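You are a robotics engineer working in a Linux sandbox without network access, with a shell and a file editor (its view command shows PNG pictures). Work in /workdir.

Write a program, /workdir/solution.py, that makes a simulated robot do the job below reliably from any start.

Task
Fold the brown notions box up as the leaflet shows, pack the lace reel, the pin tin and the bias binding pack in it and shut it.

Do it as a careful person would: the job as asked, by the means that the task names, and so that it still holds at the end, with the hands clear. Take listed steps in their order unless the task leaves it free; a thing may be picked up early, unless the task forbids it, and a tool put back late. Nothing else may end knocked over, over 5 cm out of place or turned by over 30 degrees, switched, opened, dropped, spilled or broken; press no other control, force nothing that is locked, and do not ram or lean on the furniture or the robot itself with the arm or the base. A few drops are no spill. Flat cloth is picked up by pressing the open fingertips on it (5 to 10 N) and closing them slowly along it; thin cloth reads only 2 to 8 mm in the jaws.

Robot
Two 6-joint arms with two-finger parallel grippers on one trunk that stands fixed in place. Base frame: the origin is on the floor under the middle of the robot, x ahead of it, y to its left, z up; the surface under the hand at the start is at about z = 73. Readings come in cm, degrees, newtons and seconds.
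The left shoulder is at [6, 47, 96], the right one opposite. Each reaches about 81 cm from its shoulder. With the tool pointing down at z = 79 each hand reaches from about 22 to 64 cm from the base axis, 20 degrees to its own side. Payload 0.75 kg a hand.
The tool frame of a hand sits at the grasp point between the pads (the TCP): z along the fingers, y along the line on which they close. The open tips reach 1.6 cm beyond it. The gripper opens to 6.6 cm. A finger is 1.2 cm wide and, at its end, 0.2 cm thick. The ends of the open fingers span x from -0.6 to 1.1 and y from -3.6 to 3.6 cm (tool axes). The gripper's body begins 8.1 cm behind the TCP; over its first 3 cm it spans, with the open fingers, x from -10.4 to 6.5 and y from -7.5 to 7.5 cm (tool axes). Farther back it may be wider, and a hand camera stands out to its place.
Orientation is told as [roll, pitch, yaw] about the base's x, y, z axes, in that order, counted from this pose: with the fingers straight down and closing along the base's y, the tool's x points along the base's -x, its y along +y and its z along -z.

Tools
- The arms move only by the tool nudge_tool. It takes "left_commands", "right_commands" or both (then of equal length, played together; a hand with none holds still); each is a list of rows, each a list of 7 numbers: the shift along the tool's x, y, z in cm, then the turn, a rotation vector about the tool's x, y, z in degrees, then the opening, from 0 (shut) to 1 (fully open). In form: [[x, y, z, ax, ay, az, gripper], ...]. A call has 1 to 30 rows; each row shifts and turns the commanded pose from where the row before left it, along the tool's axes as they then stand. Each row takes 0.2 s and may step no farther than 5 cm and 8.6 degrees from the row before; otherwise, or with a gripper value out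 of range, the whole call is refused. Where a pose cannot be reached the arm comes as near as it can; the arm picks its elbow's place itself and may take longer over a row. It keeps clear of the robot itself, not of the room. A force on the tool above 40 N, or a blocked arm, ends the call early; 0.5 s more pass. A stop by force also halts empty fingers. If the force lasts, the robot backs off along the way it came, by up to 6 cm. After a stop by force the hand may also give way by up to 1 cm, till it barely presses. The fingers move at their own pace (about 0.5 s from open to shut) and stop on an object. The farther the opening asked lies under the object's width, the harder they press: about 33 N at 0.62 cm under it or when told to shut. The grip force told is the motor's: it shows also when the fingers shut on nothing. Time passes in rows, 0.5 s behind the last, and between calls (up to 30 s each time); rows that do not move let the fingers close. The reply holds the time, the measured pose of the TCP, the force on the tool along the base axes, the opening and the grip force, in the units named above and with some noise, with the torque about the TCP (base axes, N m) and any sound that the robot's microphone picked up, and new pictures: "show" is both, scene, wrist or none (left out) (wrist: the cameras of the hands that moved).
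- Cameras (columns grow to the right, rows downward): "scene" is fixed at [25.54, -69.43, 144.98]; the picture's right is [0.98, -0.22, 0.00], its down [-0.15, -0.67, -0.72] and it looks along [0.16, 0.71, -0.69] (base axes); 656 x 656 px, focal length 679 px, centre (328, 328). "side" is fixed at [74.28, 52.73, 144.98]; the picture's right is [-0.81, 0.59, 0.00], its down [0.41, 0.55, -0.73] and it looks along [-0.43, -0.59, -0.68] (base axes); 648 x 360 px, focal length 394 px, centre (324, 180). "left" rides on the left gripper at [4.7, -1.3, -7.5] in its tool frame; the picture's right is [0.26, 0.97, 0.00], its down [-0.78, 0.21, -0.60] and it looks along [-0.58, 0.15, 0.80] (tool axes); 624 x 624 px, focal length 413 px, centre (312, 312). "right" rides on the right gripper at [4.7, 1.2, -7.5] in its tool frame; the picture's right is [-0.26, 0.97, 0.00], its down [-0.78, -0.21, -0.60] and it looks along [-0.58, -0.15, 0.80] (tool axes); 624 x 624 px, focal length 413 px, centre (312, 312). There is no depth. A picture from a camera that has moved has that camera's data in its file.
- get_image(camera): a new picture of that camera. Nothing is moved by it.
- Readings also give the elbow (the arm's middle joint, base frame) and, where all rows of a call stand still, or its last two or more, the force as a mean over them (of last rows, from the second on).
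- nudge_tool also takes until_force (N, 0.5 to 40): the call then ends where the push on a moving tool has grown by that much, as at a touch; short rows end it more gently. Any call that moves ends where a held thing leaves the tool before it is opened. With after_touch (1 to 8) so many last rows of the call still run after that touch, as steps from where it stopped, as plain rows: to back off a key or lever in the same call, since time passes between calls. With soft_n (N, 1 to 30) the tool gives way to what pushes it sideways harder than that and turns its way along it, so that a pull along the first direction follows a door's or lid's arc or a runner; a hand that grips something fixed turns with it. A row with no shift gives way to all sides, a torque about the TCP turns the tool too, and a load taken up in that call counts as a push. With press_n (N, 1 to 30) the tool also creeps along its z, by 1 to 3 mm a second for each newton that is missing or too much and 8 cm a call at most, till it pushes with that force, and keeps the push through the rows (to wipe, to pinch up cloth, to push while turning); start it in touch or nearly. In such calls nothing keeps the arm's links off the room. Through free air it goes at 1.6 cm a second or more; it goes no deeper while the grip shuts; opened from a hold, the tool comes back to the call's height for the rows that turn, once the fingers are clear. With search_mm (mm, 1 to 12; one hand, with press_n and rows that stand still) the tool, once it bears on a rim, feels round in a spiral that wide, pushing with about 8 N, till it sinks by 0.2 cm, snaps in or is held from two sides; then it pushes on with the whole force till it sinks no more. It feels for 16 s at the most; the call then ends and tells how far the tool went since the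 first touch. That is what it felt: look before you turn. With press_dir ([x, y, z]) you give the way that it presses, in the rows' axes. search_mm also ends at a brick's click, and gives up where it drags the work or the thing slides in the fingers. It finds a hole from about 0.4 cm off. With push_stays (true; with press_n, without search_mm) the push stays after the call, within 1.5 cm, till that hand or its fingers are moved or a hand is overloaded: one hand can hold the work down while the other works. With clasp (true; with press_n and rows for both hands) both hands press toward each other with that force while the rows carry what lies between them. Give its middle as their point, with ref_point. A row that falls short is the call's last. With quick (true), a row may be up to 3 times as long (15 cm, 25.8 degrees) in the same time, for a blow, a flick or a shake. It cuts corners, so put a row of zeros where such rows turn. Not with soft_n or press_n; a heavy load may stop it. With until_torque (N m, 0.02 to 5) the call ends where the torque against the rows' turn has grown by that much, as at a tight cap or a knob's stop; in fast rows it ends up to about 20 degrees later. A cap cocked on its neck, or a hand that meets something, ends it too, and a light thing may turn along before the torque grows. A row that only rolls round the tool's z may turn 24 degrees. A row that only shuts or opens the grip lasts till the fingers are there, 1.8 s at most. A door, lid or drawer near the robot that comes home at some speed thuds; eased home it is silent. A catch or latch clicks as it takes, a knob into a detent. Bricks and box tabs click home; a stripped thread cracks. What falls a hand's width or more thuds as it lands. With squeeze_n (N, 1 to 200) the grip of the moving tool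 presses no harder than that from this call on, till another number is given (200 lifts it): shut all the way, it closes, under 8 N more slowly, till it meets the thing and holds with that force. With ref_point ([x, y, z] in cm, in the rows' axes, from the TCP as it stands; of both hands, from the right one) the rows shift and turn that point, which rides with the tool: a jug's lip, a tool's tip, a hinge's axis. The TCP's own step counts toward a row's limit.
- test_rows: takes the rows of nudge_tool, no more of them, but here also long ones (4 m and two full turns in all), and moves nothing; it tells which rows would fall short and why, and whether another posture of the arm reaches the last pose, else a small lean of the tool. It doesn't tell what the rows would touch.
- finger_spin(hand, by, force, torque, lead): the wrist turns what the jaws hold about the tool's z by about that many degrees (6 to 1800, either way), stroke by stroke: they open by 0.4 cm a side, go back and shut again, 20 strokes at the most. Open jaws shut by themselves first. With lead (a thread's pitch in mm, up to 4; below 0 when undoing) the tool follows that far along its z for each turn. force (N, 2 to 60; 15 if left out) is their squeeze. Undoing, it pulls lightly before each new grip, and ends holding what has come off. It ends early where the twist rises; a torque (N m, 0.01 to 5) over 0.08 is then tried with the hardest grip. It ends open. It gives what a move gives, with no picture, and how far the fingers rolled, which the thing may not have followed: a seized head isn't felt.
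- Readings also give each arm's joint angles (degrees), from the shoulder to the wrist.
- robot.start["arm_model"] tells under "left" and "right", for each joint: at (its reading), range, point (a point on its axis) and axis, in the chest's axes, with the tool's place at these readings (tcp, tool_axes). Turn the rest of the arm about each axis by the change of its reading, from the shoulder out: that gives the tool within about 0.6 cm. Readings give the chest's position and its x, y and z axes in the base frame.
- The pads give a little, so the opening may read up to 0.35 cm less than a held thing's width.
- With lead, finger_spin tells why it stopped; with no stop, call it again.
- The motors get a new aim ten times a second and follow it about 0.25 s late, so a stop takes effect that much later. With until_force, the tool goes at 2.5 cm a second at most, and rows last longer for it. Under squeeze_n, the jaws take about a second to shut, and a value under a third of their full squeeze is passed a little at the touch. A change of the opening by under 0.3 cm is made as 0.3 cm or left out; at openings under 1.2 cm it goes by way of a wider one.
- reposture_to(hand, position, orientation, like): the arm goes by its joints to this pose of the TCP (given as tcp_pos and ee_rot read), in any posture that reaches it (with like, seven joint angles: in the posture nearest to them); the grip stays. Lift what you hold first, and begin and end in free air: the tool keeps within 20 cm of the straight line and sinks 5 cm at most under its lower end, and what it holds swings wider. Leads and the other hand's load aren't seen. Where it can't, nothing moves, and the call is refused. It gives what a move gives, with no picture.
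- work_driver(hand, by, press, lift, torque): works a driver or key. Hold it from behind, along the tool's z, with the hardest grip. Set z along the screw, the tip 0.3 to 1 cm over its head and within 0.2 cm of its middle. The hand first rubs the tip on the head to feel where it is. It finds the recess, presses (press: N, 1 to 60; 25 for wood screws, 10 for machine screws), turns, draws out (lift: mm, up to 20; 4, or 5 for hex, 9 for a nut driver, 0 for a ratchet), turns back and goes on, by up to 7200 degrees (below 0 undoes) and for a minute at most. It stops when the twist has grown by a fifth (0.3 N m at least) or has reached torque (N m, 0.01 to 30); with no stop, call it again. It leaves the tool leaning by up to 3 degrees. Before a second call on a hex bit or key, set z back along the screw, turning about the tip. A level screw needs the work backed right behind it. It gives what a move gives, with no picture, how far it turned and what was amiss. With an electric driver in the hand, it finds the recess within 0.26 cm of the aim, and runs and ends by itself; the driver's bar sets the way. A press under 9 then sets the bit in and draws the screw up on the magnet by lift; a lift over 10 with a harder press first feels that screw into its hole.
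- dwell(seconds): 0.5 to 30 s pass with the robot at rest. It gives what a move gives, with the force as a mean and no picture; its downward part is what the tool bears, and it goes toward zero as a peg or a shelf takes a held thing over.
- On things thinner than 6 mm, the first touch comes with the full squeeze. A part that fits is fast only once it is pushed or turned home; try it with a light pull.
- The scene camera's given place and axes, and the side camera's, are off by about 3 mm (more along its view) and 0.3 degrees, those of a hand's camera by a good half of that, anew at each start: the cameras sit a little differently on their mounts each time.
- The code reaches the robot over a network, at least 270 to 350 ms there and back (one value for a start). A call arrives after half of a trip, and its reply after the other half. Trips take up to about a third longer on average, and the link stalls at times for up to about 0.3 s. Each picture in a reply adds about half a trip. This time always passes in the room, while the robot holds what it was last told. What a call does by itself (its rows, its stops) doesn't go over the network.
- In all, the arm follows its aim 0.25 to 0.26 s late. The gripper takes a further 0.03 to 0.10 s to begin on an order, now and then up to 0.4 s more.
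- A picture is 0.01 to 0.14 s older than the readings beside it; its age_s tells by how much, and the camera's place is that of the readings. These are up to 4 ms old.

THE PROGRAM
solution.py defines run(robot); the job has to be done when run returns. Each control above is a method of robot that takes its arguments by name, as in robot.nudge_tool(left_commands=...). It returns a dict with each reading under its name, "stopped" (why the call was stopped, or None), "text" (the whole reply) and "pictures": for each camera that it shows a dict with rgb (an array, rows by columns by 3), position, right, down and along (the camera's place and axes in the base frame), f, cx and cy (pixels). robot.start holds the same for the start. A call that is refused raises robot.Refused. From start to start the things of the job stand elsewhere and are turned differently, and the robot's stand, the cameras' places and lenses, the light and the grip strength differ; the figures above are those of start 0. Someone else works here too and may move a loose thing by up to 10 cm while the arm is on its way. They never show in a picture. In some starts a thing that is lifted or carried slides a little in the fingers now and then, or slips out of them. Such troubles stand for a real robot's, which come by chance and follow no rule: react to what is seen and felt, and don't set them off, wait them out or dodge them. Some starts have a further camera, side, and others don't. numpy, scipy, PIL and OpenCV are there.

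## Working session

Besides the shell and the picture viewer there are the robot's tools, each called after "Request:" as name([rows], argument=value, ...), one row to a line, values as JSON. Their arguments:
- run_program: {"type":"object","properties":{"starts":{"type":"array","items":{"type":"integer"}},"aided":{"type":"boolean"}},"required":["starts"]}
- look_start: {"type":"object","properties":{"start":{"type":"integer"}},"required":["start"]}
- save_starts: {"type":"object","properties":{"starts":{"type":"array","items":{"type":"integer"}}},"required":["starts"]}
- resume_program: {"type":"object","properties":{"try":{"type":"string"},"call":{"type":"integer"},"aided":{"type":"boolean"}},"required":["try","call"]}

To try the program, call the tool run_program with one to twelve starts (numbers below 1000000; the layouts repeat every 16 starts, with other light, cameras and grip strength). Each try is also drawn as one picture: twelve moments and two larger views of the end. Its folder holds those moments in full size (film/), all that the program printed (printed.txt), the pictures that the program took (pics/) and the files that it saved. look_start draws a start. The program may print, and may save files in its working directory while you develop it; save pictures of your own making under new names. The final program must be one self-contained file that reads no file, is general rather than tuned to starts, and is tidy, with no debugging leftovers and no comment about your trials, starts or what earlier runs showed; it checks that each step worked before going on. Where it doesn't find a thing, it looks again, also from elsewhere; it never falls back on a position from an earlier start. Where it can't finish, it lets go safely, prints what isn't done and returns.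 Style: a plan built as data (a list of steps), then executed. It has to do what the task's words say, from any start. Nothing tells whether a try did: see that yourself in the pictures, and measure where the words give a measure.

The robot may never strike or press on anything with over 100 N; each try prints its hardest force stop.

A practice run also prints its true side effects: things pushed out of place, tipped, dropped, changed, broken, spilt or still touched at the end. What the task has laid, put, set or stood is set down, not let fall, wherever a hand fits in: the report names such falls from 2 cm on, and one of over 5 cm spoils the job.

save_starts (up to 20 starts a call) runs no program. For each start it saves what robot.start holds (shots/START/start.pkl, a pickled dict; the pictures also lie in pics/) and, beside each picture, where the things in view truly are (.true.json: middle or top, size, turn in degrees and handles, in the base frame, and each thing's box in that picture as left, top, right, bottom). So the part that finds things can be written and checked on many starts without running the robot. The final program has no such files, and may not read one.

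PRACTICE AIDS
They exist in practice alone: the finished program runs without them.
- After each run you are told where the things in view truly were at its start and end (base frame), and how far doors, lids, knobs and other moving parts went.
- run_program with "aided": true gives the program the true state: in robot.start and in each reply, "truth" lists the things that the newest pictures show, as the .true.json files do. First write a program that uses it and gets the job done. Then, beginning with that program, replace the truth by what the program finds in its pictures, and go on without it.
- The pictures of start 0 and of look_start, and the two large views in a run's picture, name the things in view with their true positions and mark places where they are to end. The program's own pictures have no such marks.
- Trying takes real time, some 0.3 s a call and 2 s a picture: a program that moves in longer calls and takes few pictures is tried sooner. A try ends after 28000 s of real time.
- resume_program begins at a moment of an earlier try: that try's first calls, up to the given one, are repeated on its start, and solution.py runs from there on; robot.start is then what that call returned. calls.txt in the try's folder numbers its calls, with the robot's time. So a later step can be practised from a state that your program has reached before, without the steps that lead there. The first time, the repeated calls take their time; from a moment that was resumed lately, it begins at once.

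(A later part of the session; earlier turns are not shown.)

```bash
cd /workdir && cat src/20_box.py src/50_job.py
```

```text
# ---------------------------------------------------------------------------------- the box

SKIN = 0.15  # half the thickness of the card
TABS = 3.1, 6.4  # where the inner wall's tabs and the floor's slots begin and end, to either side

Panel = namedtuple("Panel", "parent hinge outward length outline")


def blank_panels():
    """The panels of the blank. Each outline runs anticlockwise and begins with the hinge."""
    middle = {
        "floor": (None, 0, 0, [(8.65, -6.9), (8.65, 6.9)]),
        "front wall": ("floor", -6.9, -1, [(8.74, -6.9), (8.74, -11.7)]),
        "wall top": ("front wall", -11.7, -1, [(8.37, -11.7), (8.37, -12.41)]),
        "inner wall": ("wall top", -12.41, -1, [(8.33, -12.41), (8.12, -17.0)]),
        "back wall": ("floor", 6.9, 1, [(8.65, 6.9), (8.65, 11.7)]),
        "lid": ("back wall", 11.7, 1, [(8.2, 11.7), (8.2, 24.5)]),
        "flap": ("lid", 24.5, 1, [(7.7, 24.5), (6.6, 28.45)]),
    }
    paired = {
        "side": ("floor", (8.65, 0), (1, 0), 4.8, [(8.65, 6.57), (8.65, -6.57), (13.45, -6.57), (13.45, 6.57)]),
        "front ear": ("side", (8.65, -6.57), (0, -1), 6.0,
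                      [(13.28, -6.57), (8.95, -6.57), (8.95, -12.55), (12.28, -12.55), (13.28, -10.5)]),
        "back ear": ("side", (8.65, 6.57), (0, 1), 5.4,
                     [(8.95, 6.57), (13.28, 6.57), (13.28, 10.1), (12.28, 12.0), (8.95, 12.0)]),
        "wing": ("lid", (8.2, 19.3), (1, 0), 4.0,
                 [(8.2, 23.7), (8.2, 12.1), (9.3, 12.5), (10.4, 13.4), (11.4, 14.8), (12.2, 16.5), (12.2, 22.2)]),
    }
    panels = {}
    for name, (parent, v, way, (near, far)) in middle.items():
        outline = np.array([(-near[0], near[1]), near, far, (-far[0], far[1])])
        if way < 0:
            outline = outline * [-1, 1]
        panels[name] = Panel(parent, v * Y, way * Y, abs(far[1] - near[1]), outline)
    for (name, (parent, hinge, outward, length, outline)), (word, way) in itertools.product(
            paired.items(), (("left", -1), ("right", 1))):
        outline = np.array(outline) * [way, 1]
        if way < 0:
            outline = np.roll(outline[::-1], 2, 0)
        panels[f"{word} {name}"] = Panel(parent if parent in middle else f"{word} {parent}",
                                         np.array([way * hinge[0], hinge[1], 0]),
                                         np.array([way * outward[0], outward[1], 0]), length, outline)
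    return panels


PANELS = blank_panels()
NAMES = list(PANELS)


class Box:
    """The place of the box (x, y, yaw) and the angle of each crease, 0 when flat."""

    def __init__(self, place, angles=None):
        self.place = np.array(place, float)
        self.angles = {name: 0.0 for name in PANELS} | (angles or {})
        self.frames = {}

    def __getitem__(self, name):
        return self.angles[name]

    def bent(self, angles):
        return Box(self.place, self.angles | angles)

    def moved(self, place):
        return Box(place, self.angles)

    def frame(self, name="floor"):
        """The rotation and shift that take points of the flat blank to where this panel has them."""
        if name not in self.frames:
            parent, hinge, outward, _, _ = PANELS[name]
            if parent is None:
                self.frames[name] = turn(UP * self.place[2]), np.array([*self.place[:2], TABLE + SKIN])
            else:
                axes, origin = self.frame(parent)
                fold = turn(np.array([outward[1], -outward[0], 0]) * self.angles[name])
                self.frames[name] = axes @ fold, origin + axes @ (hinge - fold @ hinge)
        return self.frames[name]

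    def point(self, name, u, v, z=0.0):
        axes, origin = self.frame(name)
        return origin + axes @ [u, v, z]

    def outside(self, name, distance, gap=0.0, along=0.0):
        """The point on a panel's outer face at a distance from its hinge, or a gap off that face."""
        _, hinge, outward, _, _ = PANELS[name]
        return self.point(name, *(hinge + distance * outward + along * np.cross(outward, UP) - (SKIN + gap) * UP))

    def normal(self, name):
        """The way that a panel moves when it is folded further."""
        return self.frame(name)[0][:, 2]

    def hinge(self, name):
        """The middle of a panel's hinge, and the way that the panel points when it is unfolded."""
        parent, hinge, outward, _, _ = PANELS[name]
        return self.point(parent, *hinge), self.frame(parent)[0] @ outward

    @property
    def across(self):
        return heading(self.place[2])

    @property
    def backward(self):
        return heading(self.place[2] + 90)

    def footprint(self):
        """The corners of all panels, seen from above."""
        return np.array([self.point(name, *corner)[:2] for name in PANELS for corner in PANELS[name].outline])


def edge_samples(spacing=0.4):
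    """Points along all edges of the card: the panel, the point, the edge's outward normal, and the panel
    whose crease runs there (the floor's number for a free edge)."""
    rows = []
    for number, (name, panel) in enumerate(PANELS.items()):
        for index, (start, end) in enumerate(zip(panel.outline, np.roll(panel.outline, -1, 0))):
            length, way = np.linalg.norm(end - start), unit(end - start)
            for distance in np.arange(0.3, length - 0.25, spacing):
                point, normal = np.r_[start + distance * way, 0], np.array([way[1], -way[0], 0])
                joined = [k for k, child in enumerate(PANELS.values())
                          if child.parent == name and child.outward @ normal > 0.99]
                crease = number if index == 0 and panel.parent else joined[0] if joined else 0
                if name == "inner wall" and normal[1] < -0.99 and TABS[0] < abs(point[0]) < TABS[1]:
                    point += 0.27 * normal
                rows.append((number, point, normal, crease))
    for way, u, (v, facing) in itertools.product((-1, 1), np.arange(*TABS, spacing), ((-6.0, -1), (-6.45, 1))):
        rows.append((0, np.array([way * u, v, 0]), facing * Y, 0))
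    return [np.array(column) for column in zip(*rows)]


EDGE_PANEL, EDGE_POINT, EDGE_NORMAL, EDGE_CREASE = edge_samples()


# ---------------------------------------------------------------------------------- looking

SIGHT = unit([-0.4, 0, 0.92])  # the clearest line of sight of a hand camera, in tool axes
EYE = np.array([4.7, 0, -7.5])
HIGH = 92.0  # a height that clears the raised lid

# roll of the tool, lean along the arm, lean across it, distance of the camera
CALIBRATION_VIEWS = [(0, 0, 0, 30), (75, 10, 0, 24), (40, -10, -15, 24), (0, 15, -28, 27),
                     (0, 25, 0, 29), (0, 12, 28, 27), (-75, 10, 0, 24), (-125, 20, 0, 27)]
SURVEY_SPOTS = [(46, 32), (60, 30), (36, 42), (54, 46), (36, 22), (62, 14)]


class Job:
    """What is known of the box and the goods, and which hand has which part."""

    def __init__(self, robot):
        self.link = Link(robot)
        self.arms = self.link.arms
        self.box = None
        self.calibrated = False
        self.troubled = False  # whether the last attempt at a step was broken off
        self.goods = {}  # where each thing lies on the table
        self.packed = {}  # where each thing lies in the box
        self.placed = set()  # the things that were set down in the box, not dropped into it
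        self.grasp = None  # the thing that is being carried
        self.table = None  # the points of the table top with nothing on them but the box and the goods
        self.holding = {}  # the arms that hold the box, and how
        self.creased = set()  # the panels that have been bent as far as they need

    @property
    def clicks(self):
        return self.link.sounds.count("click")

    @property
    def way(self):
        """1 if the lid lies toward the robot's left, else -1."""
        return 1 if self.box.backward[1] > 0 else -1

    @property
    def front(self):
        """The arm on the side of the front wall."""
        return self.arms[self.way > 0]

    @property
    def back(self):
        return self.arms[self.way < 0]

    def named(self, name):
        """The name of a panel that is given as near or far, seen from the robot."""
        near, far = ("left", "right")[::self.way]
        return name.replace("near", near).replace("far", far)

    def other(self, arm):
        return self.arms[arm.side > 0]

    def station(self, spot):
        """The place of a box for a spot (x, y, yaw) that is given as for a lid toward the robot's left."""
        return np.array([spot[0], self.way * spot[1], 90 + self.way * (spot[2] - 90)])

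    def on_table(self, points):
        return cKDTree(self.table).query(np.asarray(points)[:, :2])[0] < 0.75

    @property
    def front_station(self):
        """Where the blank is best worked on, as far as the table leaves room beyond its front end."""
        for y in (-14, -13, -12, -11):
            box = Box(self.station((38.3, y, 0)))
            if self.on_table([box.point("floor", u, v) for u, v in grid(span(4, 1), range(-20, -14))]).mean() > 0.97:
                break
        return box.place


def bearing(arm, point):
    return atan(point[1] - arm.shoulder[1], point[0] - arm.shoulder[0])


def leaning(direction, lean):
    """Tool axes with the fingers leaning in a direction and the jaws level."""
    return tool_axes(heading(direction) * sin(lean) - UP * cos(lean), heading(direction + 90))


def arm_axes(arm, point, lean=0.0, sideways=0.0, roll=0.0):
    """Tool axes that lean away from the shoulder, and sideways, on the way to a point."""
    direction = bearing(arm, point)
    return turn(heading(direction) * sideways * arm.side) @ leaning(direction, lean) @ turn(UP * roll * arm.side)


def looking_at(arm, point, axes, distance):
    """The aim from which the open hand's camera sees a point, or as near to it as the arm reaches."""
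    aim = Aim(point - axes @ (EYE + distance * SIGHT), axes, OPEN, np.zeros(6))
    inward = unit((arm.shoulder - point) * [1, 1, 0])
    while arm.stretch(aim) > 57:
        aim = aim.shifted(inward)
    return aim


def least_lean(arm, plan, leans=range(0, 50, 5), stretch=56.5):
    """The first lean for which the arm reaches all the aims of a plan."""
    for lean in leans:
        if arm.reaches(plan(lean), stretch):
            return lean
    raise Trouble(f"the work is out of the {arm.name} hand's reach")


def rest(job, *arms):
    """Take the given hands, unless they hold the box, up and out of the way."""
    for arm in arms:
        aim = Aim(np.array([30, 33 * arm.side, 99.0]), FINGERS_DOWN, OPEN, np.zeros(6))
        if arm not in job.holding and arm.rows_needed(aim, 0.5, 2) > 1:
            arm.travel(aim, HIGH)


def fits(box, views):
    gain, counted = box_agreement(box, views)
    return counted > 25 and gain > 0.55 * counted


def see(job, views, *names, swing=35):
    """Bring the place of the box, and the angles of the named creases, up to date."""
    def follow(box):
        box = search_place(box, views, box.place + grid(span(1.6, 0.4), span(1.6, 0.4), span(6, 1.5)), 0.3)
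        for name in names * min(2, len(names)):
            expected = job.box[name]
            box = search_angle(box, views, name, max(-18 * ("ear" in name), expected - swing), min(expected + swing, 112))
        return fit_box(box, views, loose=names)

    box = follow(job.box)
    if not fits(box, views):
        wide = views + job.link.fixed_views()
        box = search_place(job.box, wide, job.box.place + grid(span(13, 1), span(13, 1), span(45, 5)), 0.9)
        box = follow(box)
    job.box = box
    return fits(box, views)


def look(job, arm, point, *names, axes=None, distance=21.0, height=82.0, swing=35):
    """Look at a point of the box, and from farther off if what is seen there does not fit. Gives the view."""
    for farther, roll in ((0, 0), (8, 25), (12, -25)):
        tool = arm_axes(arm, point) if axes is None else axes
        arm.travel(looking_at(arm, point, tool @ turn(UP * roll), distance + farther), height)
        view = arm.picture()
        if see(job, [view], *names, swing=swing):
            return view
    raise Trouble("the box is not seen as expected")


def calibrate(job):
    """Find the blank, look at it from several sides with each hand, and learn the arms' errors."""
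    rest(job, *job.arms)
    fixed = job.link.fixed_views()
    box, views = find_blank(fixed), []
    for arm in job.arms:
        spot = min((box.point("floor", 0, v) for v in (-6, 17)), key=lambda p: np.linalg.norm(p - arm.shoulder))
        spot[0] = min(spot[0], 44)
        for roll, lean, sideways, distance in CALIBRATION_VIEWS:
            aim = looking_at(arm, spot, arm_axes(arm, spot, lean, sideways, roll), distance)
            if arm.reaches([aim]):
                arm.travel(aim)
                views.append(arm.picture())
        rest(job, arm)
    job.box = fit_calibration(box, job.arms, views)
    job.calibrated = sum(fits(job.box, [view]) for view in views) >= len(views) - 1


def survey(job):
    """Look over the table until all goods that are not packed have been found, and note where it is bare."""
    views, job.goods = [], {}
    rest(job, *job.arms)
    for number, (x, y) in enumerate(SURVEY_SPOTS):
        for arm in job.arms:
            if arm not in job.holding:
                spot = np.array([x, y * arm.side, TABLE])
                arm.travel(looking_at(arm, spot, arm_axes(arm, spot), 34), HIGH)
                views.append(arm.picture())
        fresh = views[-len(job.arms):] + (job.link.fixed_views() if number == 1 else [])
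        for name, view in itertools.product(GOODS, fresh):
            if name not in job.goods and name not in job.packed:
                place = spot_good(GOODS[name], view)
                if place is not None:
                    job.goods[name] = place
        views += fresh[len(job.arms):]
        if number and len(job.goods) + len(job.packed) == len(GOODS):
            break
    if job.table is None or not job.holding:
        points = grid(np.arange(20, 76.0), np.arange(-60, 61.0), [TABLE])
        free = bare_table(views, points) | (outside(job.box.footprint(), points) < 1.5) & (points[:, 0] > 29)
        for name, place in job.goods.items():
            free |= np.linalg.norm(points[:, :2] - place[:2], axis=1) < radius(GOODS[name]) + 2
        job.table = points[free, :2]
    rest(job, *job.arms)
```

```bash
cd /workdir && cat src/70_front.py src/72_wall.py
```

```text
# ---------------------------------------------------------------------------------- holding the blank

HOLD = 16.0


def pressing(arm, point, force=(0, 0, 0), direction=None):
    """Both open fingertips on a point of the card, with the hand leaning away from the other one."""
    def plan(lean):
        axes = leaning(bearing(arm, point) if direction is None else direction, lean)
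        return [fingertip(point, axes, corner=low_corner(axes), force=force).opened(OPEN)]

    return plan(least_lean(arm, plan, sorted(range(0, 50, 3), key=lambda lean: abs(lean - 25))))[0]


def hold_lid(job):
    """Press the far end of the flat lid on the table, so that the blank stays where it is."""
    arm, point = job.back, job.box.point("flap", 0, 26.5, SKIN)
    if job.holding.get(arm) != "flap" or arm.reading("ft_force")[2] < HOLD - 4:
        arm.drifted |= job.holding.get(arm) == "flap"
        arm.travel(pressing(arm, point).raised(1), 78)
        arm.go(pressing(arm, point), pressing(arm, point, HOLD * UP), step=1)
        job.holding[arm] = "flap"


def slide_blank(job):
    """Slide the blank to its station under the fingertips of both hands."""
    if job.back not in job.holding:
        look(job, job.back, job.box.point("lid", 0, 20), distance=24)
    start, goal = job.box, job.box.moved(job.front_station)
    change = goal.place - start.place
    change[2] = wrap(change[2])
    ways, shares = {}, np.linspace(0, 1, 5)
    for arm, v in ((job.back, 20), (job.front, -5 if start["left side"] + start["right side"] < 10 else 1)):
        u = min(span(6, 1), key=lambda u: abs(u) + 3 * max(0, 34 - start.point("floor", u, v)[0]))
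        points = [start.moved(start.place + share * change).point("floor", u, v, SKIN) for share in shares]
        directions = bearing(arm, points[2]) + (shares - 0.5) * change[2]
        shift = points[-1] - points[0]
        sliding = 13 * (UP - 0.55 * shift / max(0.5, np.linalg.norm(shift)))
        first, last = (partial(pressing, arm, points[end], direction=directions[end]) for end in (0, -1))
        ways[arm] = [first(), first(13 * UP), *(pressing(arm, point, sliding, way) for point, way in zip(points, directions)),
                     *[last(sliding)] * 3, last(HOLD * UP)]
        job.holding.pop(arm, None)
        arm.travel(first().raised(1.0), 81)
    job.link.move(ways, step=1.2)
    job.holding[job.back] = "lid"
    job.box = goal
    look(job, job.front, goal.point("floor", 0, -5), distance=25)


def stands_at(job, place, slack=1.0):
    error = job.box.place - place
    return abs(error[0]) < 0.6 * slack and abs(error[1]) < 1.2 * slack and abs(wrap(error[2])) < 4 * slack


def hold_blank(job, slack=2.5):
    """Hold the blank, after bringing it back to its station if it has strayed."""
    for _ in range(3):
        if not stands_at(job, job.front_station, 1 if job.troubled else slack):
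            slide_blank(job)
    hold_lid(job)


# ---------------------------------------------------------------------------------- creases on the table

INNER, OUTER = -1, 1


class Crease:
    """A hand at work on a crease that lies level. The jaws close across the crease, the tool rolls
    about it, inward, and it leans along it as far as the reach asks for."""

    def __init__(self, box, arm, name, shift=np.zeros(3), rolls=(0, 25, 52)):
        origin, outward = box.hinge(name)
        self.origin, self.outward = origin + shift, unit(outward * [1, 1, 0])
        self.sense = 1 if tool_axes(-UP, self.outward)[:, 0] @ (arm.shoulder - origin) > 0 else -1
        self.length = PANELS[name].length

        def plan(lean):
            self.lean = lean
            return [self.aim(self.point(2, 0), -4)] + [self.aim(self.polar(90 + roll, 3), roll) for roll in rolls]

        self.lean = least_lean(arm, plan)

    def axes(self, roll):
        return (turn(np.cross(self.outward, UP) * roll) @ tool_axes(-UP, self.sense * self.outward)
                @ turn(-Y * self.lean))

    def point(self, out, up):
        return self.origin + out * self.outward + up * UP

    def polar(self, angle, radius, gap=0.0):
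        """The point of a panel at this angle, a gap off its middle plane on the outer side."""
        return self.point(radius * cos(angle) + gap * sin(angle), radius * sin(angle) - gap * cos(angle))

    def aim(self, point, roll, width=0.0, finger=0, force=(0, 0, 0)):
        return fingertip(point, self.axes(roll), width, finger * self.sense, 0.6 * (self.lean > 0), force)

    def planted(self, roll, width, out, up, opening=None, inward=0.0):
        """The inner fingertip over the card's face, with the arm pushing inward."""
        aim = self.aim(self.point(out, SKIN + up), roll, width, INNER, inward * self.outward)
        return aim if opening is None else aim.opened(opening)

    def tip_heights(self, arm):
        """How high the inner and the outer fingertip truly are."""
        position, axes, width, _ = arm.pose()
        return [(position + axes @ [0.6 * (self.lean > 0), finger * self.sense * width / 2, TIP])[2]
                for finger in (INNER, OUTER)]


def catch_flat_edge(arm, crease):
    """Set one fingertip on the card and the other on the table against the panel's edge, and squeeze."""
    def outer(roll, width, beyond):
        return crease.aim(crease.point(crease.length + beyond, SKIN + 0.1), roll, width, OUTER)

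    touching = crease.planted(1, OPEN, crease.length + 0.45 - OPEN, 0.3)
    arm.travel(touching.raised(1.2), 76)
    arm.go(touching, step=0.6)
    arm.steady = True
    arm.press(5, *[touching] * 5)
    card, roll = crease.tip_heights(arm)[0], -4.5
    arm.press(3, *[outer(roll, OPEN, 0.45)] * 6)
    table = crease.tip_heights(arm)[1]
    arm.press(3, *[outer(roll, OPEN - 0.4, -0.2)] * 4)
    for attempt in range(5):
        inner_gap, outer_gap = np.subtract(crease.tip_heights(arm), (card, table))
        if attempt and inner_gap < 0.01 and outer_gap < 0.07:
            break
        roll += np.degrees((inner_gap - max(0, outer_gap - 0.04)) / OPEN) + 0.15 * (inner_gap > 0)
        arm.press(16, *[outer(roll, OPEN - 0.4, -0.1)] * 5)
    width = OPEN - 0.6
    out, up = crease.length - 0.4 - width, 0.1 - width * sin(roll)
    arm.press(20, *[crease.planted(roll, width, out, up, width - 0.5, 6)] * 4, squeeze_n=12)
    return roll, out, up


def catch_raised_edge(arm, crease, angle):
    """Set one fingertip on the card and the other finger against the panel's raised edge, and squeeze."""
    roll = max(-1, np.degrees((crease.length * sin(angle) - 1.1) / OPEN))
    out, up = crease.length * cos(angle) + 0.45 - OPEN, 0.3
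    touching = crease.planted(roll, OPEN, out, up)
    arm.travel(touching.raised(2.2), 77)
    arm.go(touching, step=0.6)
    arm.steady = True
    arm.press(15, *[touching] * 6)
    arm.press(15, *[crease.planted(roll, OPEN - 0.6, out, up, OPEN - 1.2, 6)] * 4, squeeze_n=12)
    return roll, out, up


def pinch_up(job, arm, name, crease, angle):
    """Lift a panel's edge by rolling the hand about a fingertip that holds the card down behind the crease."""
    flat = angle < 3
    roll, out, up = catch_flat_edge(arm, crease) if flat else catch_raised_edge(arm, crease, angle)
    goal, width = min(max(44, angle + 48), 70), arm.width + 0.1
    behind = width - crease.length * cos(angle)

    def chord(angle):
        along, across = behind + crease.length * cos(angle), crease.length * sin(angle)
        return np.hypot(along, across) - 0.1, atan(across, along)

    offset = roll - chord(angle)[1]
    for half in np.split(np.linspace(angle, goal, 17)[1:], 2):
        arm.press(20, *(crease.planted(offset + slope, width, out, up + 0.2 * sin(offset + slope),
                                       chord(half[-1])[0] - 0.6, 6) for width, slope in map(chord, half)))
    roll, width, arm.steady = offset + chord(goal)[1], arm.width, False
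    arm.go(crease.planted(roll, width, out, up + 0.2, width - 0.5), *[crease.planted(roll, width + 0.5, out, up + 0.2)] * 2,
           crease.planted(roll, width + 0.5, out, up + 1.5), crease.planted(roll, OPEN, -1, up + 2.5),
           crease.planted(0, OPEN, -1, 5.5))
    job.box = job.box.bent({name: sprung_back(goal - 4)})


def sprung_back(angle):
    """Roughly where a crease comes to rest that has been bent this far."""
    return 0.585 * (angle - 13)


def let_go(arm, lift=4.0):
    """Open slowly, so that the card springs back without a jerk, and lift."""
    aim = arm.aim().free()
    arm.go(*(aim.opened(width) for width in (2, 3, 4.5, 6, OPEN)), aim.opened(OPEN).raised(lift))


def take_by_faces(arm, crease, angle, roll):
    """Shut the jaws on a half raised panel, which stands it up along the fingers. Gives the grip's depth."""
    depth = min(2.4, (crease.length * sin(angle) - 0.45) / cos(roll))

    def closing(angle, play=0.0):
        edge, slope = crease.polar(angle, crease.length, SKIN), angle - roll
        width = min(depth * cos(slope) + 0.3, (crease.length * cos(slope) + 0.35) * sin(slope)) / sin(slope)
        tip = edge + crease.origin - crease.polar(90 + roll, depth)
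        aim = crease.aim(tip + play * crease.outward, roll, width + 2 * play, OUTER)
        return aim if play else aim.opened(width - 0.3 if width > 1.6 else 0)

    arm.travel(closing(angle, 1.1), 80)
    arm.go(*map(closing, np.linspace(angle, 90 + roll, 9)), *[closing(90 + roll)] * 2, squeeze_n=30)
    return depth


def bend_over(job, arm, name, crease, angle):
    """Take a half raised panel by its faces and bend it well past upright."""
    depth = take_by_faces(arm, crease, angle, 0)
    rolls = [*range(0, 51, 10), *range(40, -1, -10)]
    arm.go(*(crease.aim(crease.polar(90 + roll, crease.length - depth), roll) for roll in rolls), squeeze_n=200)
    let_go(arm)
    job.box = job.box.bent({name: sprung_back(138)})


def crush(job, arm, name, crease, angle):
    """Push a raised side down inward with the shut fingertips, as far as its ears allow."""
    def pushing(angle, gap, force=0.0):
        return crease.aim(crease.polar(angle, 4.2, SKIN + gap), 0, force=force * (crease.polar(angle, 0, 1) - crease.origin))

    arm.travel(pushing(angle, 1.3), 81)
    arm.go(*(pushing(angle, 0.3, 3) for angle in (90, 105, 120, 135)), step=1)
    arm.press(18, *[pushing(142, 0.1, 4)] * 8, way=-0.8 * UP - 0.6 * crease.outward, push_stays=False)
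    arm.go(*(pushing(angle, 1) for angle in (135, 120, 105, 90, 80)), pushing(75, 2), pushing(75, 2).raised(3), step=1)
    job.box = job.box.bent({name: sprung_back(150)})


def raise_side(job, name):
    """Take a side one stage further toward upright."""
    close_to_body = job.box[name] < 24 and job.box.hinge(name)[0][0] < 29.05
    hold_blank(job, 1 if close_to_body else 2.5)
    arm = job.front

    def crease():
        return Crease(job.box, arm, name, -2 * job.box.backward)

    def inspect():
        ears = [ear for ear in PANELS if PANELS[ear].parent == name and job.box[name] > 70]
        look(job, arm, crease().point(1, 1), name, *ears, axes=crease().axes(22 * (job.box[name] > 50)), distance=24)

    if job.box[name] < 3:
        inspect()
    angle = job.box[name]
    (pinch_up if angle < 24 else bend_over if angle < 55 else crush)(job, arm, name, crease(), angle)
    inspect()


def finger_reach(axes, way, depth):
    """How far the shut fingers stand out from their tip in a direction, down to a depth from the tip."""
    x, y, z = way @ axes
    return max(abs(x) * (0.6 + 0.33 * d) + abs(y) * (0.2 + 0.43 * d) - z * d for d in (0, depth))


def ear_point(box, name, distance, height, gap):
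    """A point by an ear, at a distance from its hinge and a height above the floor."""
    return box.outside(name, distance, gap, height * np.sign(PANELS[name].hinge[0] * PANELS[name].outward[1]))


def turn_ear(job, arm, name):
    """Take an ear by its faces and turn it in, far enough for it to spring back to about square."""
    box = job.box.bent({PANELS[name].parent: 87})
    angles = np.linspace(box[name], 152 if "front" in name else 160, 21)

    def holding(lean, sense, angle, width=0.0):
        bent = box.bent({name: angle})
        ahead, point = bent.frame(name)[0] @ PANELS[name].outward, ear_point(bent, name, 4.1, 2.8, -SKIN)
        axes = leaning(atan(ahead[1], ahead[0]), min(lean, 12)) @ turn(UP * sense)
        return fingertip(point, turn(heading(bearing(arm, point) - 90) * max(0, lean - 12)) @ axes).opened(width)

    holding = partial(holding, *least_lean(
        arm, lambda choice: [holding(*choice, angle) for angle in angles],
        itertools.product((0, 6, 12, 15, 18, 21), (180, 0)), 58.3))
    arm.travel(holding(angles[0], 4.5), 81)
    arm.go(*[holding(angles[0])] * 4, *map(holding, angles), holding(angles[-1]), spin=8.2, squeeze_n=200)
    arm.go(*map(holding, np.linspace(angles[-1], 90, 10)), *[holding(90, 2.5)] * 3, holding(90, 2.5).raised(4), spin=8.2)
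    job.box = job.box.bent({name: sprung_back(angles[-1])})


def sweep_ear(job, arm, name):
    """Push a half folded ear right back against its side with the shut fingertips."""
    box = job.box

    def pushing(lean, angle, gap=0.0, force=0.0):
        bent = box.bent({name: angle})
        axes = arm_axes(arm, box.outside(name, 0), lean)
        reach = finger_reach(axes, bent.normal(name), 1.4)
        return fingertip(ear_point(bent, name, 3.6, 3.1, reach + gap), axes, force=-force * bent.normal(name))

    lean = least_lean(arm, lambda lean: [pushing(lean, angle) for angle in (box[name], 90, 170)], stretch=57.5)
    arm.travel(pushing(lean, box[name], 1.0))
    arm.go(*(pushing(lean, angle, 0, 1.5) for angle in np.linspace(box[name], 176, 10)), pushing(lean, 176, 0, 5),
           *(pushing(lean, angle, 0.3) for angle in np.linspace(176, 90, 6)), pushing(lean, 80, 1.0), step=1.5)
    job.box = box.bent({name: sprung_back(172)})


def fold_ear(job, name):
    hold_blank(job)
    arm = job.front
    turn_ear(job, arm, name)
    look(job, arm, job.box.outside(name, 4), PANELS[name].parent, name, distance=26, swing=100)


# ---------------------------------------------------------------------------------- the front wall

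WALL = "front wall", "wall top", "inner wall"


def inspect_front(job, *names, swing=35):
    crease = Crease(job.box, job.front, "front wall")
    look(job, job.front, crease.point(4, 1), *names, axes=crease.axes(0), distance=25, height=85, swing=swing)


def wall_bent(box, *angles):
    return box.bent(dict(zip(WALL, angles)))


def lift_inner_wall(job):
    """Lift the edge of the inner wall off the table, so that it can be taken by its faces."""
    hold_blank(job)
    if job.box["inner wall"] < 3:
        inspect_front(job, "inner wall")
    pinch_up(job, job.front, "inner wall", Crease(job.box, job.front, "inner wall"), job.box["inner wall"])
    inspect_front(job, "inner wall")


def raise_front_wall(job):
    """Take the inner wall by its faces and draw the front wall upright with it."""
    hold_lid(job)
    arm, box = job.front, job.box
    crease, first = Crease(box, arm, "front wall"), box["front wall"]
    depth = take_by_faces(arm, Crease(box, arm, "inner wall"), sum(box[name] for name in WALL), first - 25)

    def carrying(wall, inner):
        point = wall_bent(box, wall, 5, inner - 5).outside("inner wall", PANELS["inner wall"].length - depth, -SKIN)
        return crease.aim(point, wall + inner - 90)

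    arm.go(*(carrying(wall, 65 - wall / 5) for wall in np.linspace(first, 88, 9)[1:]), carrying(88, 47),
           step=1, squeeze_n=200)
    arm.go(carrying(72, 42), carrying(56, 37), carrying(44, 33), step=1)
    let_go(arm)
    job.box = wall_bent(box, sprung_back(84), 0, sprung_back(65))
    inspect_front(job, "front wall", "inner wall", swing=42)


def crease_wall_top(job):
    """Take the inner wall so deep that the jaws hold the wall top too, and bend that against the front wall."""
    hold_lid(job)
    arm, box = job.front, job.box
    crease = Crease(box, arm, "front wall")
    first, inner = np.array([box[name] for name in WALL]), box["inner wall"]

    def holding(angles, depth, width=0.0):
        return crease.aim(wall_bent(box, *angles).outside("inner wall", -depth, -0.3), sum(angles) - 90).opened(width)

    arm.travel(holding(first, -5.5, 3), 84)
    arm.go(holding(first, 0.9, 3), *[holding(first, 0.9)] * 5, step=1.2, squeeze_n=200)
    arm.go(holding((34, 40, 20), 0.75), *[holding((30, 84, 20), 0.6)] * 3, step=0.6)
    last = (36, sprung_back(77), inner - 6)
    arm.go(holding(last, 0.5), *[holding(last, 0.5, 3)] * 4, holding(last, -5.5, 3), step=1.2)
    job.box = wall_bent(box, *last)
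    inspect_front(job, *WALL, swing=20)


# where the front hand takes the front wall: how far from its middle, and how high the fingertips are
WALL_GRIPS = {"far end": (5.5, 1.7), "middle": (0.0, 0.8)}


def wall_crease(job, where):
    return Crease(job.box, job.front, "front wall", WALL_GRIPS[where][0] * job.way * job.box.across, (-42, 0))


def gripping_wall(job, where, width=1.0):
    crease = wall_crease(job, where)
    return crease.aim(crease.point(0.2, WALL_GRIPS[where][1]), 0, width, OUTER).opened(0)


def lying_on(job, point, depth, width=0.0, force=0.0, lean=70, swing=0, roll=0):
    """The back hand lying low toward the front wall, with the underside of its fingers on a point."""
    axes = leaning(job.box.place[2] - 90 + swing * job.way, lean) @ turn(roll * job.way * UP)
    underside = [0.6 + 0.33 * depth, np.clip(-20 * axes[2, 1], -1, 1) * (0.2 + 0.43 * depth), -depth]
    return fingertip(point - axes @ underside, axes).opened(width).against(force * UP, point)


def hold_sides(job):
    """Lay the open fingers on both back ears and draw them in and down. That stands both sides upright,
    which takes the front ears out of the inner wall's way, and it holds the box."""
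    arm = job.back

    def bearing_down(share, force):
        return lying_on(job, job.box.point("floor", 0, 7.2, 4.95 - 0.8 * share), 4, OPEN - 1.8 * share, force)

    job.holding.pop(arm, None)
    arm.travel(bearing_down(0, 0).raised(1.5), 83)
    arm.go(bearing_down(0, 0), *(bearing_down(share, 3 + 7 * share) for share in np.linspace(0, 1, 5)),
           *[bearing_down(1, HOLD)] * 3, step=0.8, squeeze_n=200)
    job.holding[arm] = "ears"
    job.box = job.box.bent({"left side": 88, "right side": 88})


def roll_inner_wall(job):
    """Roll the inner wall over the ears with one finger, then squeeze both walls together."""
    hold_sides(job)
    inspect_front(job, *WALL, "left side", "right side", swing=15)
    arm, box, crease = job.front, job.box, wall_crease(job, "far end")
    (wall, top, inner), bent = (box[name] for name in WALL), partial(wall_bent, box)
    shift = crease.origin - box.hinge("front wall")[0]

    def pushing(*angles, gap=0.0, roll=-34, inward=0.0):
        point = bent(*angles).outside("inner wall", 3.5, gap) + shift
        return fingertip(point, crease.axes(roll), OPEN, INNER * crease.sense, 0, inward * crease.outward).opened(OPEN)

    def clamping(wall, top, inner, distance, gap, inward, down, squeeze):
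        ahead = bent(wall, top, inner).outside("inner wall", distance) + shift
        behind = bent(wall, top, inner).outside("front wall", min(3.5, (ahead - crease.origin)[2]), gap) + shift
        chord = ahead - behind
        axes, width = crease.axes(-atan(chord[2], -chord @ crease.outward)), np.linalg.norm(chord)
        aim = fingertip(behind, axes, width, OUTER * crease.sense, 0, inward * crease.outward + down * UP)
        return aim.opened(max(0, width - 0.12 - squeeze / 53))

    def through(*stages):
        """Each stage: three angles, the inner finger's place, the outer one's gap, push inward and down, squeeze."""
        arm.go(*(clamping(*stage) for pair in zip(stages, stages[1:]) for stage in np.linspace(*pair, 3, endpoint=False)),
               clamping(*stages[-1]), step=0.6, spin=4)

    arm.travel(pushing(wall, top, inner, gap=1.5).raised(3), 84)
    arm.go(pushing(wall, top, inner, gap=1.5), pushing(max(wall, 48), top + 2, inner + 4, roll=-42, inward=1), step=1)
    upright, passed = (87, top + 4, inner + 10, 3.6, 0, 2.5, 1, 0), (88, 60, 66, 4.0, 0, 2, 3, 0)
    through((60, top + 4, inner + 10, 3.5, 1.6, 2, 0, 0), (62, top + 4, inner + 10, 3.5, 0, 2.5, 0, 0),
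            (76, top + 2, inner + 8, 3.5, 0, 3.5, 1, 0), upright)
    for _ in range(4):
        through(upright, (88, 54, max(46, inner + 12), 3.8, 0, 2, 3, 0), passed, passed)
        if (arm.pose().position - arm.aim().position)[2] < 0.5:
            break
        through(passed, upright)
    else:
        raise Trouble("the inner wall does not pass the ears")
    arm.brace(-UP)
    through(passed, (90, 66, 72, 3.9, 0, 3, 1, 0), (90, 68, 86, 3.7, 0, 3, 0, 2))
    shutting = partial(gripping_wall, job, "far end")
    arm.go(*(shutting(width).against(3 * crease.outward).opened(width - 0.7) for width in (2.3, 1.9, 1.5, 1.2)),
           *[shutting()] * 6, squeeze_n=200)
    arm.steady = False
    if arm.width > 1.2:
        raise Trouble("the inner wall does not close")
    job.box = bent(90, 70, 110).bent({f"{side} {part}": 89 for side in ("left", "right") for part in ("side", "front ear")})
    job.holding[arm] = "far end"


def shove(job, spot, force=5.0):
    """Move the box by its front wall, and hold it down there."""
    arm = job.front
    if job.holding.pop(job.back, None):
        job.back.rise(82)
        job.back.go(job.back.aim().shifted(10 * job.box.backward - 7 * X + 2 * UP))
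    free = arm.aim().free()
    job.box = job.box.moved(job.station(spot))
    aim = gripping_wall(job, job.holding[arm])
    arm.go(free, aim, aim, *[aim.against(force * UP)] * 2, step=1.5)
    job.box = job.box.moved(job.box.place + (arm.pose().position - aim.position) * [1, 1, 0])


def release_wall(job):
    arm, aim = job.front, job.front.aim().free()
    del job.holding[arm]
    arm.steady = False
    arm.go(aim, *[aim.opened(3)] * 3, aim.opened(3).raised(6), squeeze_n=200)


def lock_tabs(job):
    """While the front hand squeezes the walls, press the wall top down until the tabs click into their slots."""
    shove(job, LID_STATION)
    arm, holder, clamp = job.back, job.front, job.front.aim()

    def pressing(height, force=0.0):
        point = job.box.point("floor", -6 * job.way, -6.3, 5.15 + height)
        return lying_on(job, point, 1.4, 0, force, 58.5, 7, -35)

    arm.travel(pressing(5).shifted(6 * job.box.backward).opened(OPEN), 84)
    see(job, [arm.picture()])
    arm.go(*[arm.aim().opened(0)] * 2, pressing(4), pressing(4), pressing(1), pressing(0.3), step=1.5)
    arm.brace(-UP)
    holder.go(*[clamp] * 4, squeeze_n=11)
    for force in (10, 17, 23):
        arm.go(*[pressing(-0.1, force)] * 3)
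    if not job.clicks:
        holder.go(*[clamp.shifted(-UP).against(16 * UP)] * 5, step=0.4)
    if job.clicks:
        holder.go(*[holder.aim().free().opened(2.5)] * 5)
    arm.steady = False
    arm.go(pressing(0), pressing(4.5), pressing(4.5), pressing(6).shifted(8 * job.box.backward))
    if job.clicks:
        release_wall(job)
        job.box = wall_bent(job.box, 89.5, 90, 89)
        look(job, holder, job.box.point("floor", 0, -3), distance=24)
    else:
        holder.go(clamp.opened(0), squeeze_n=200)
```

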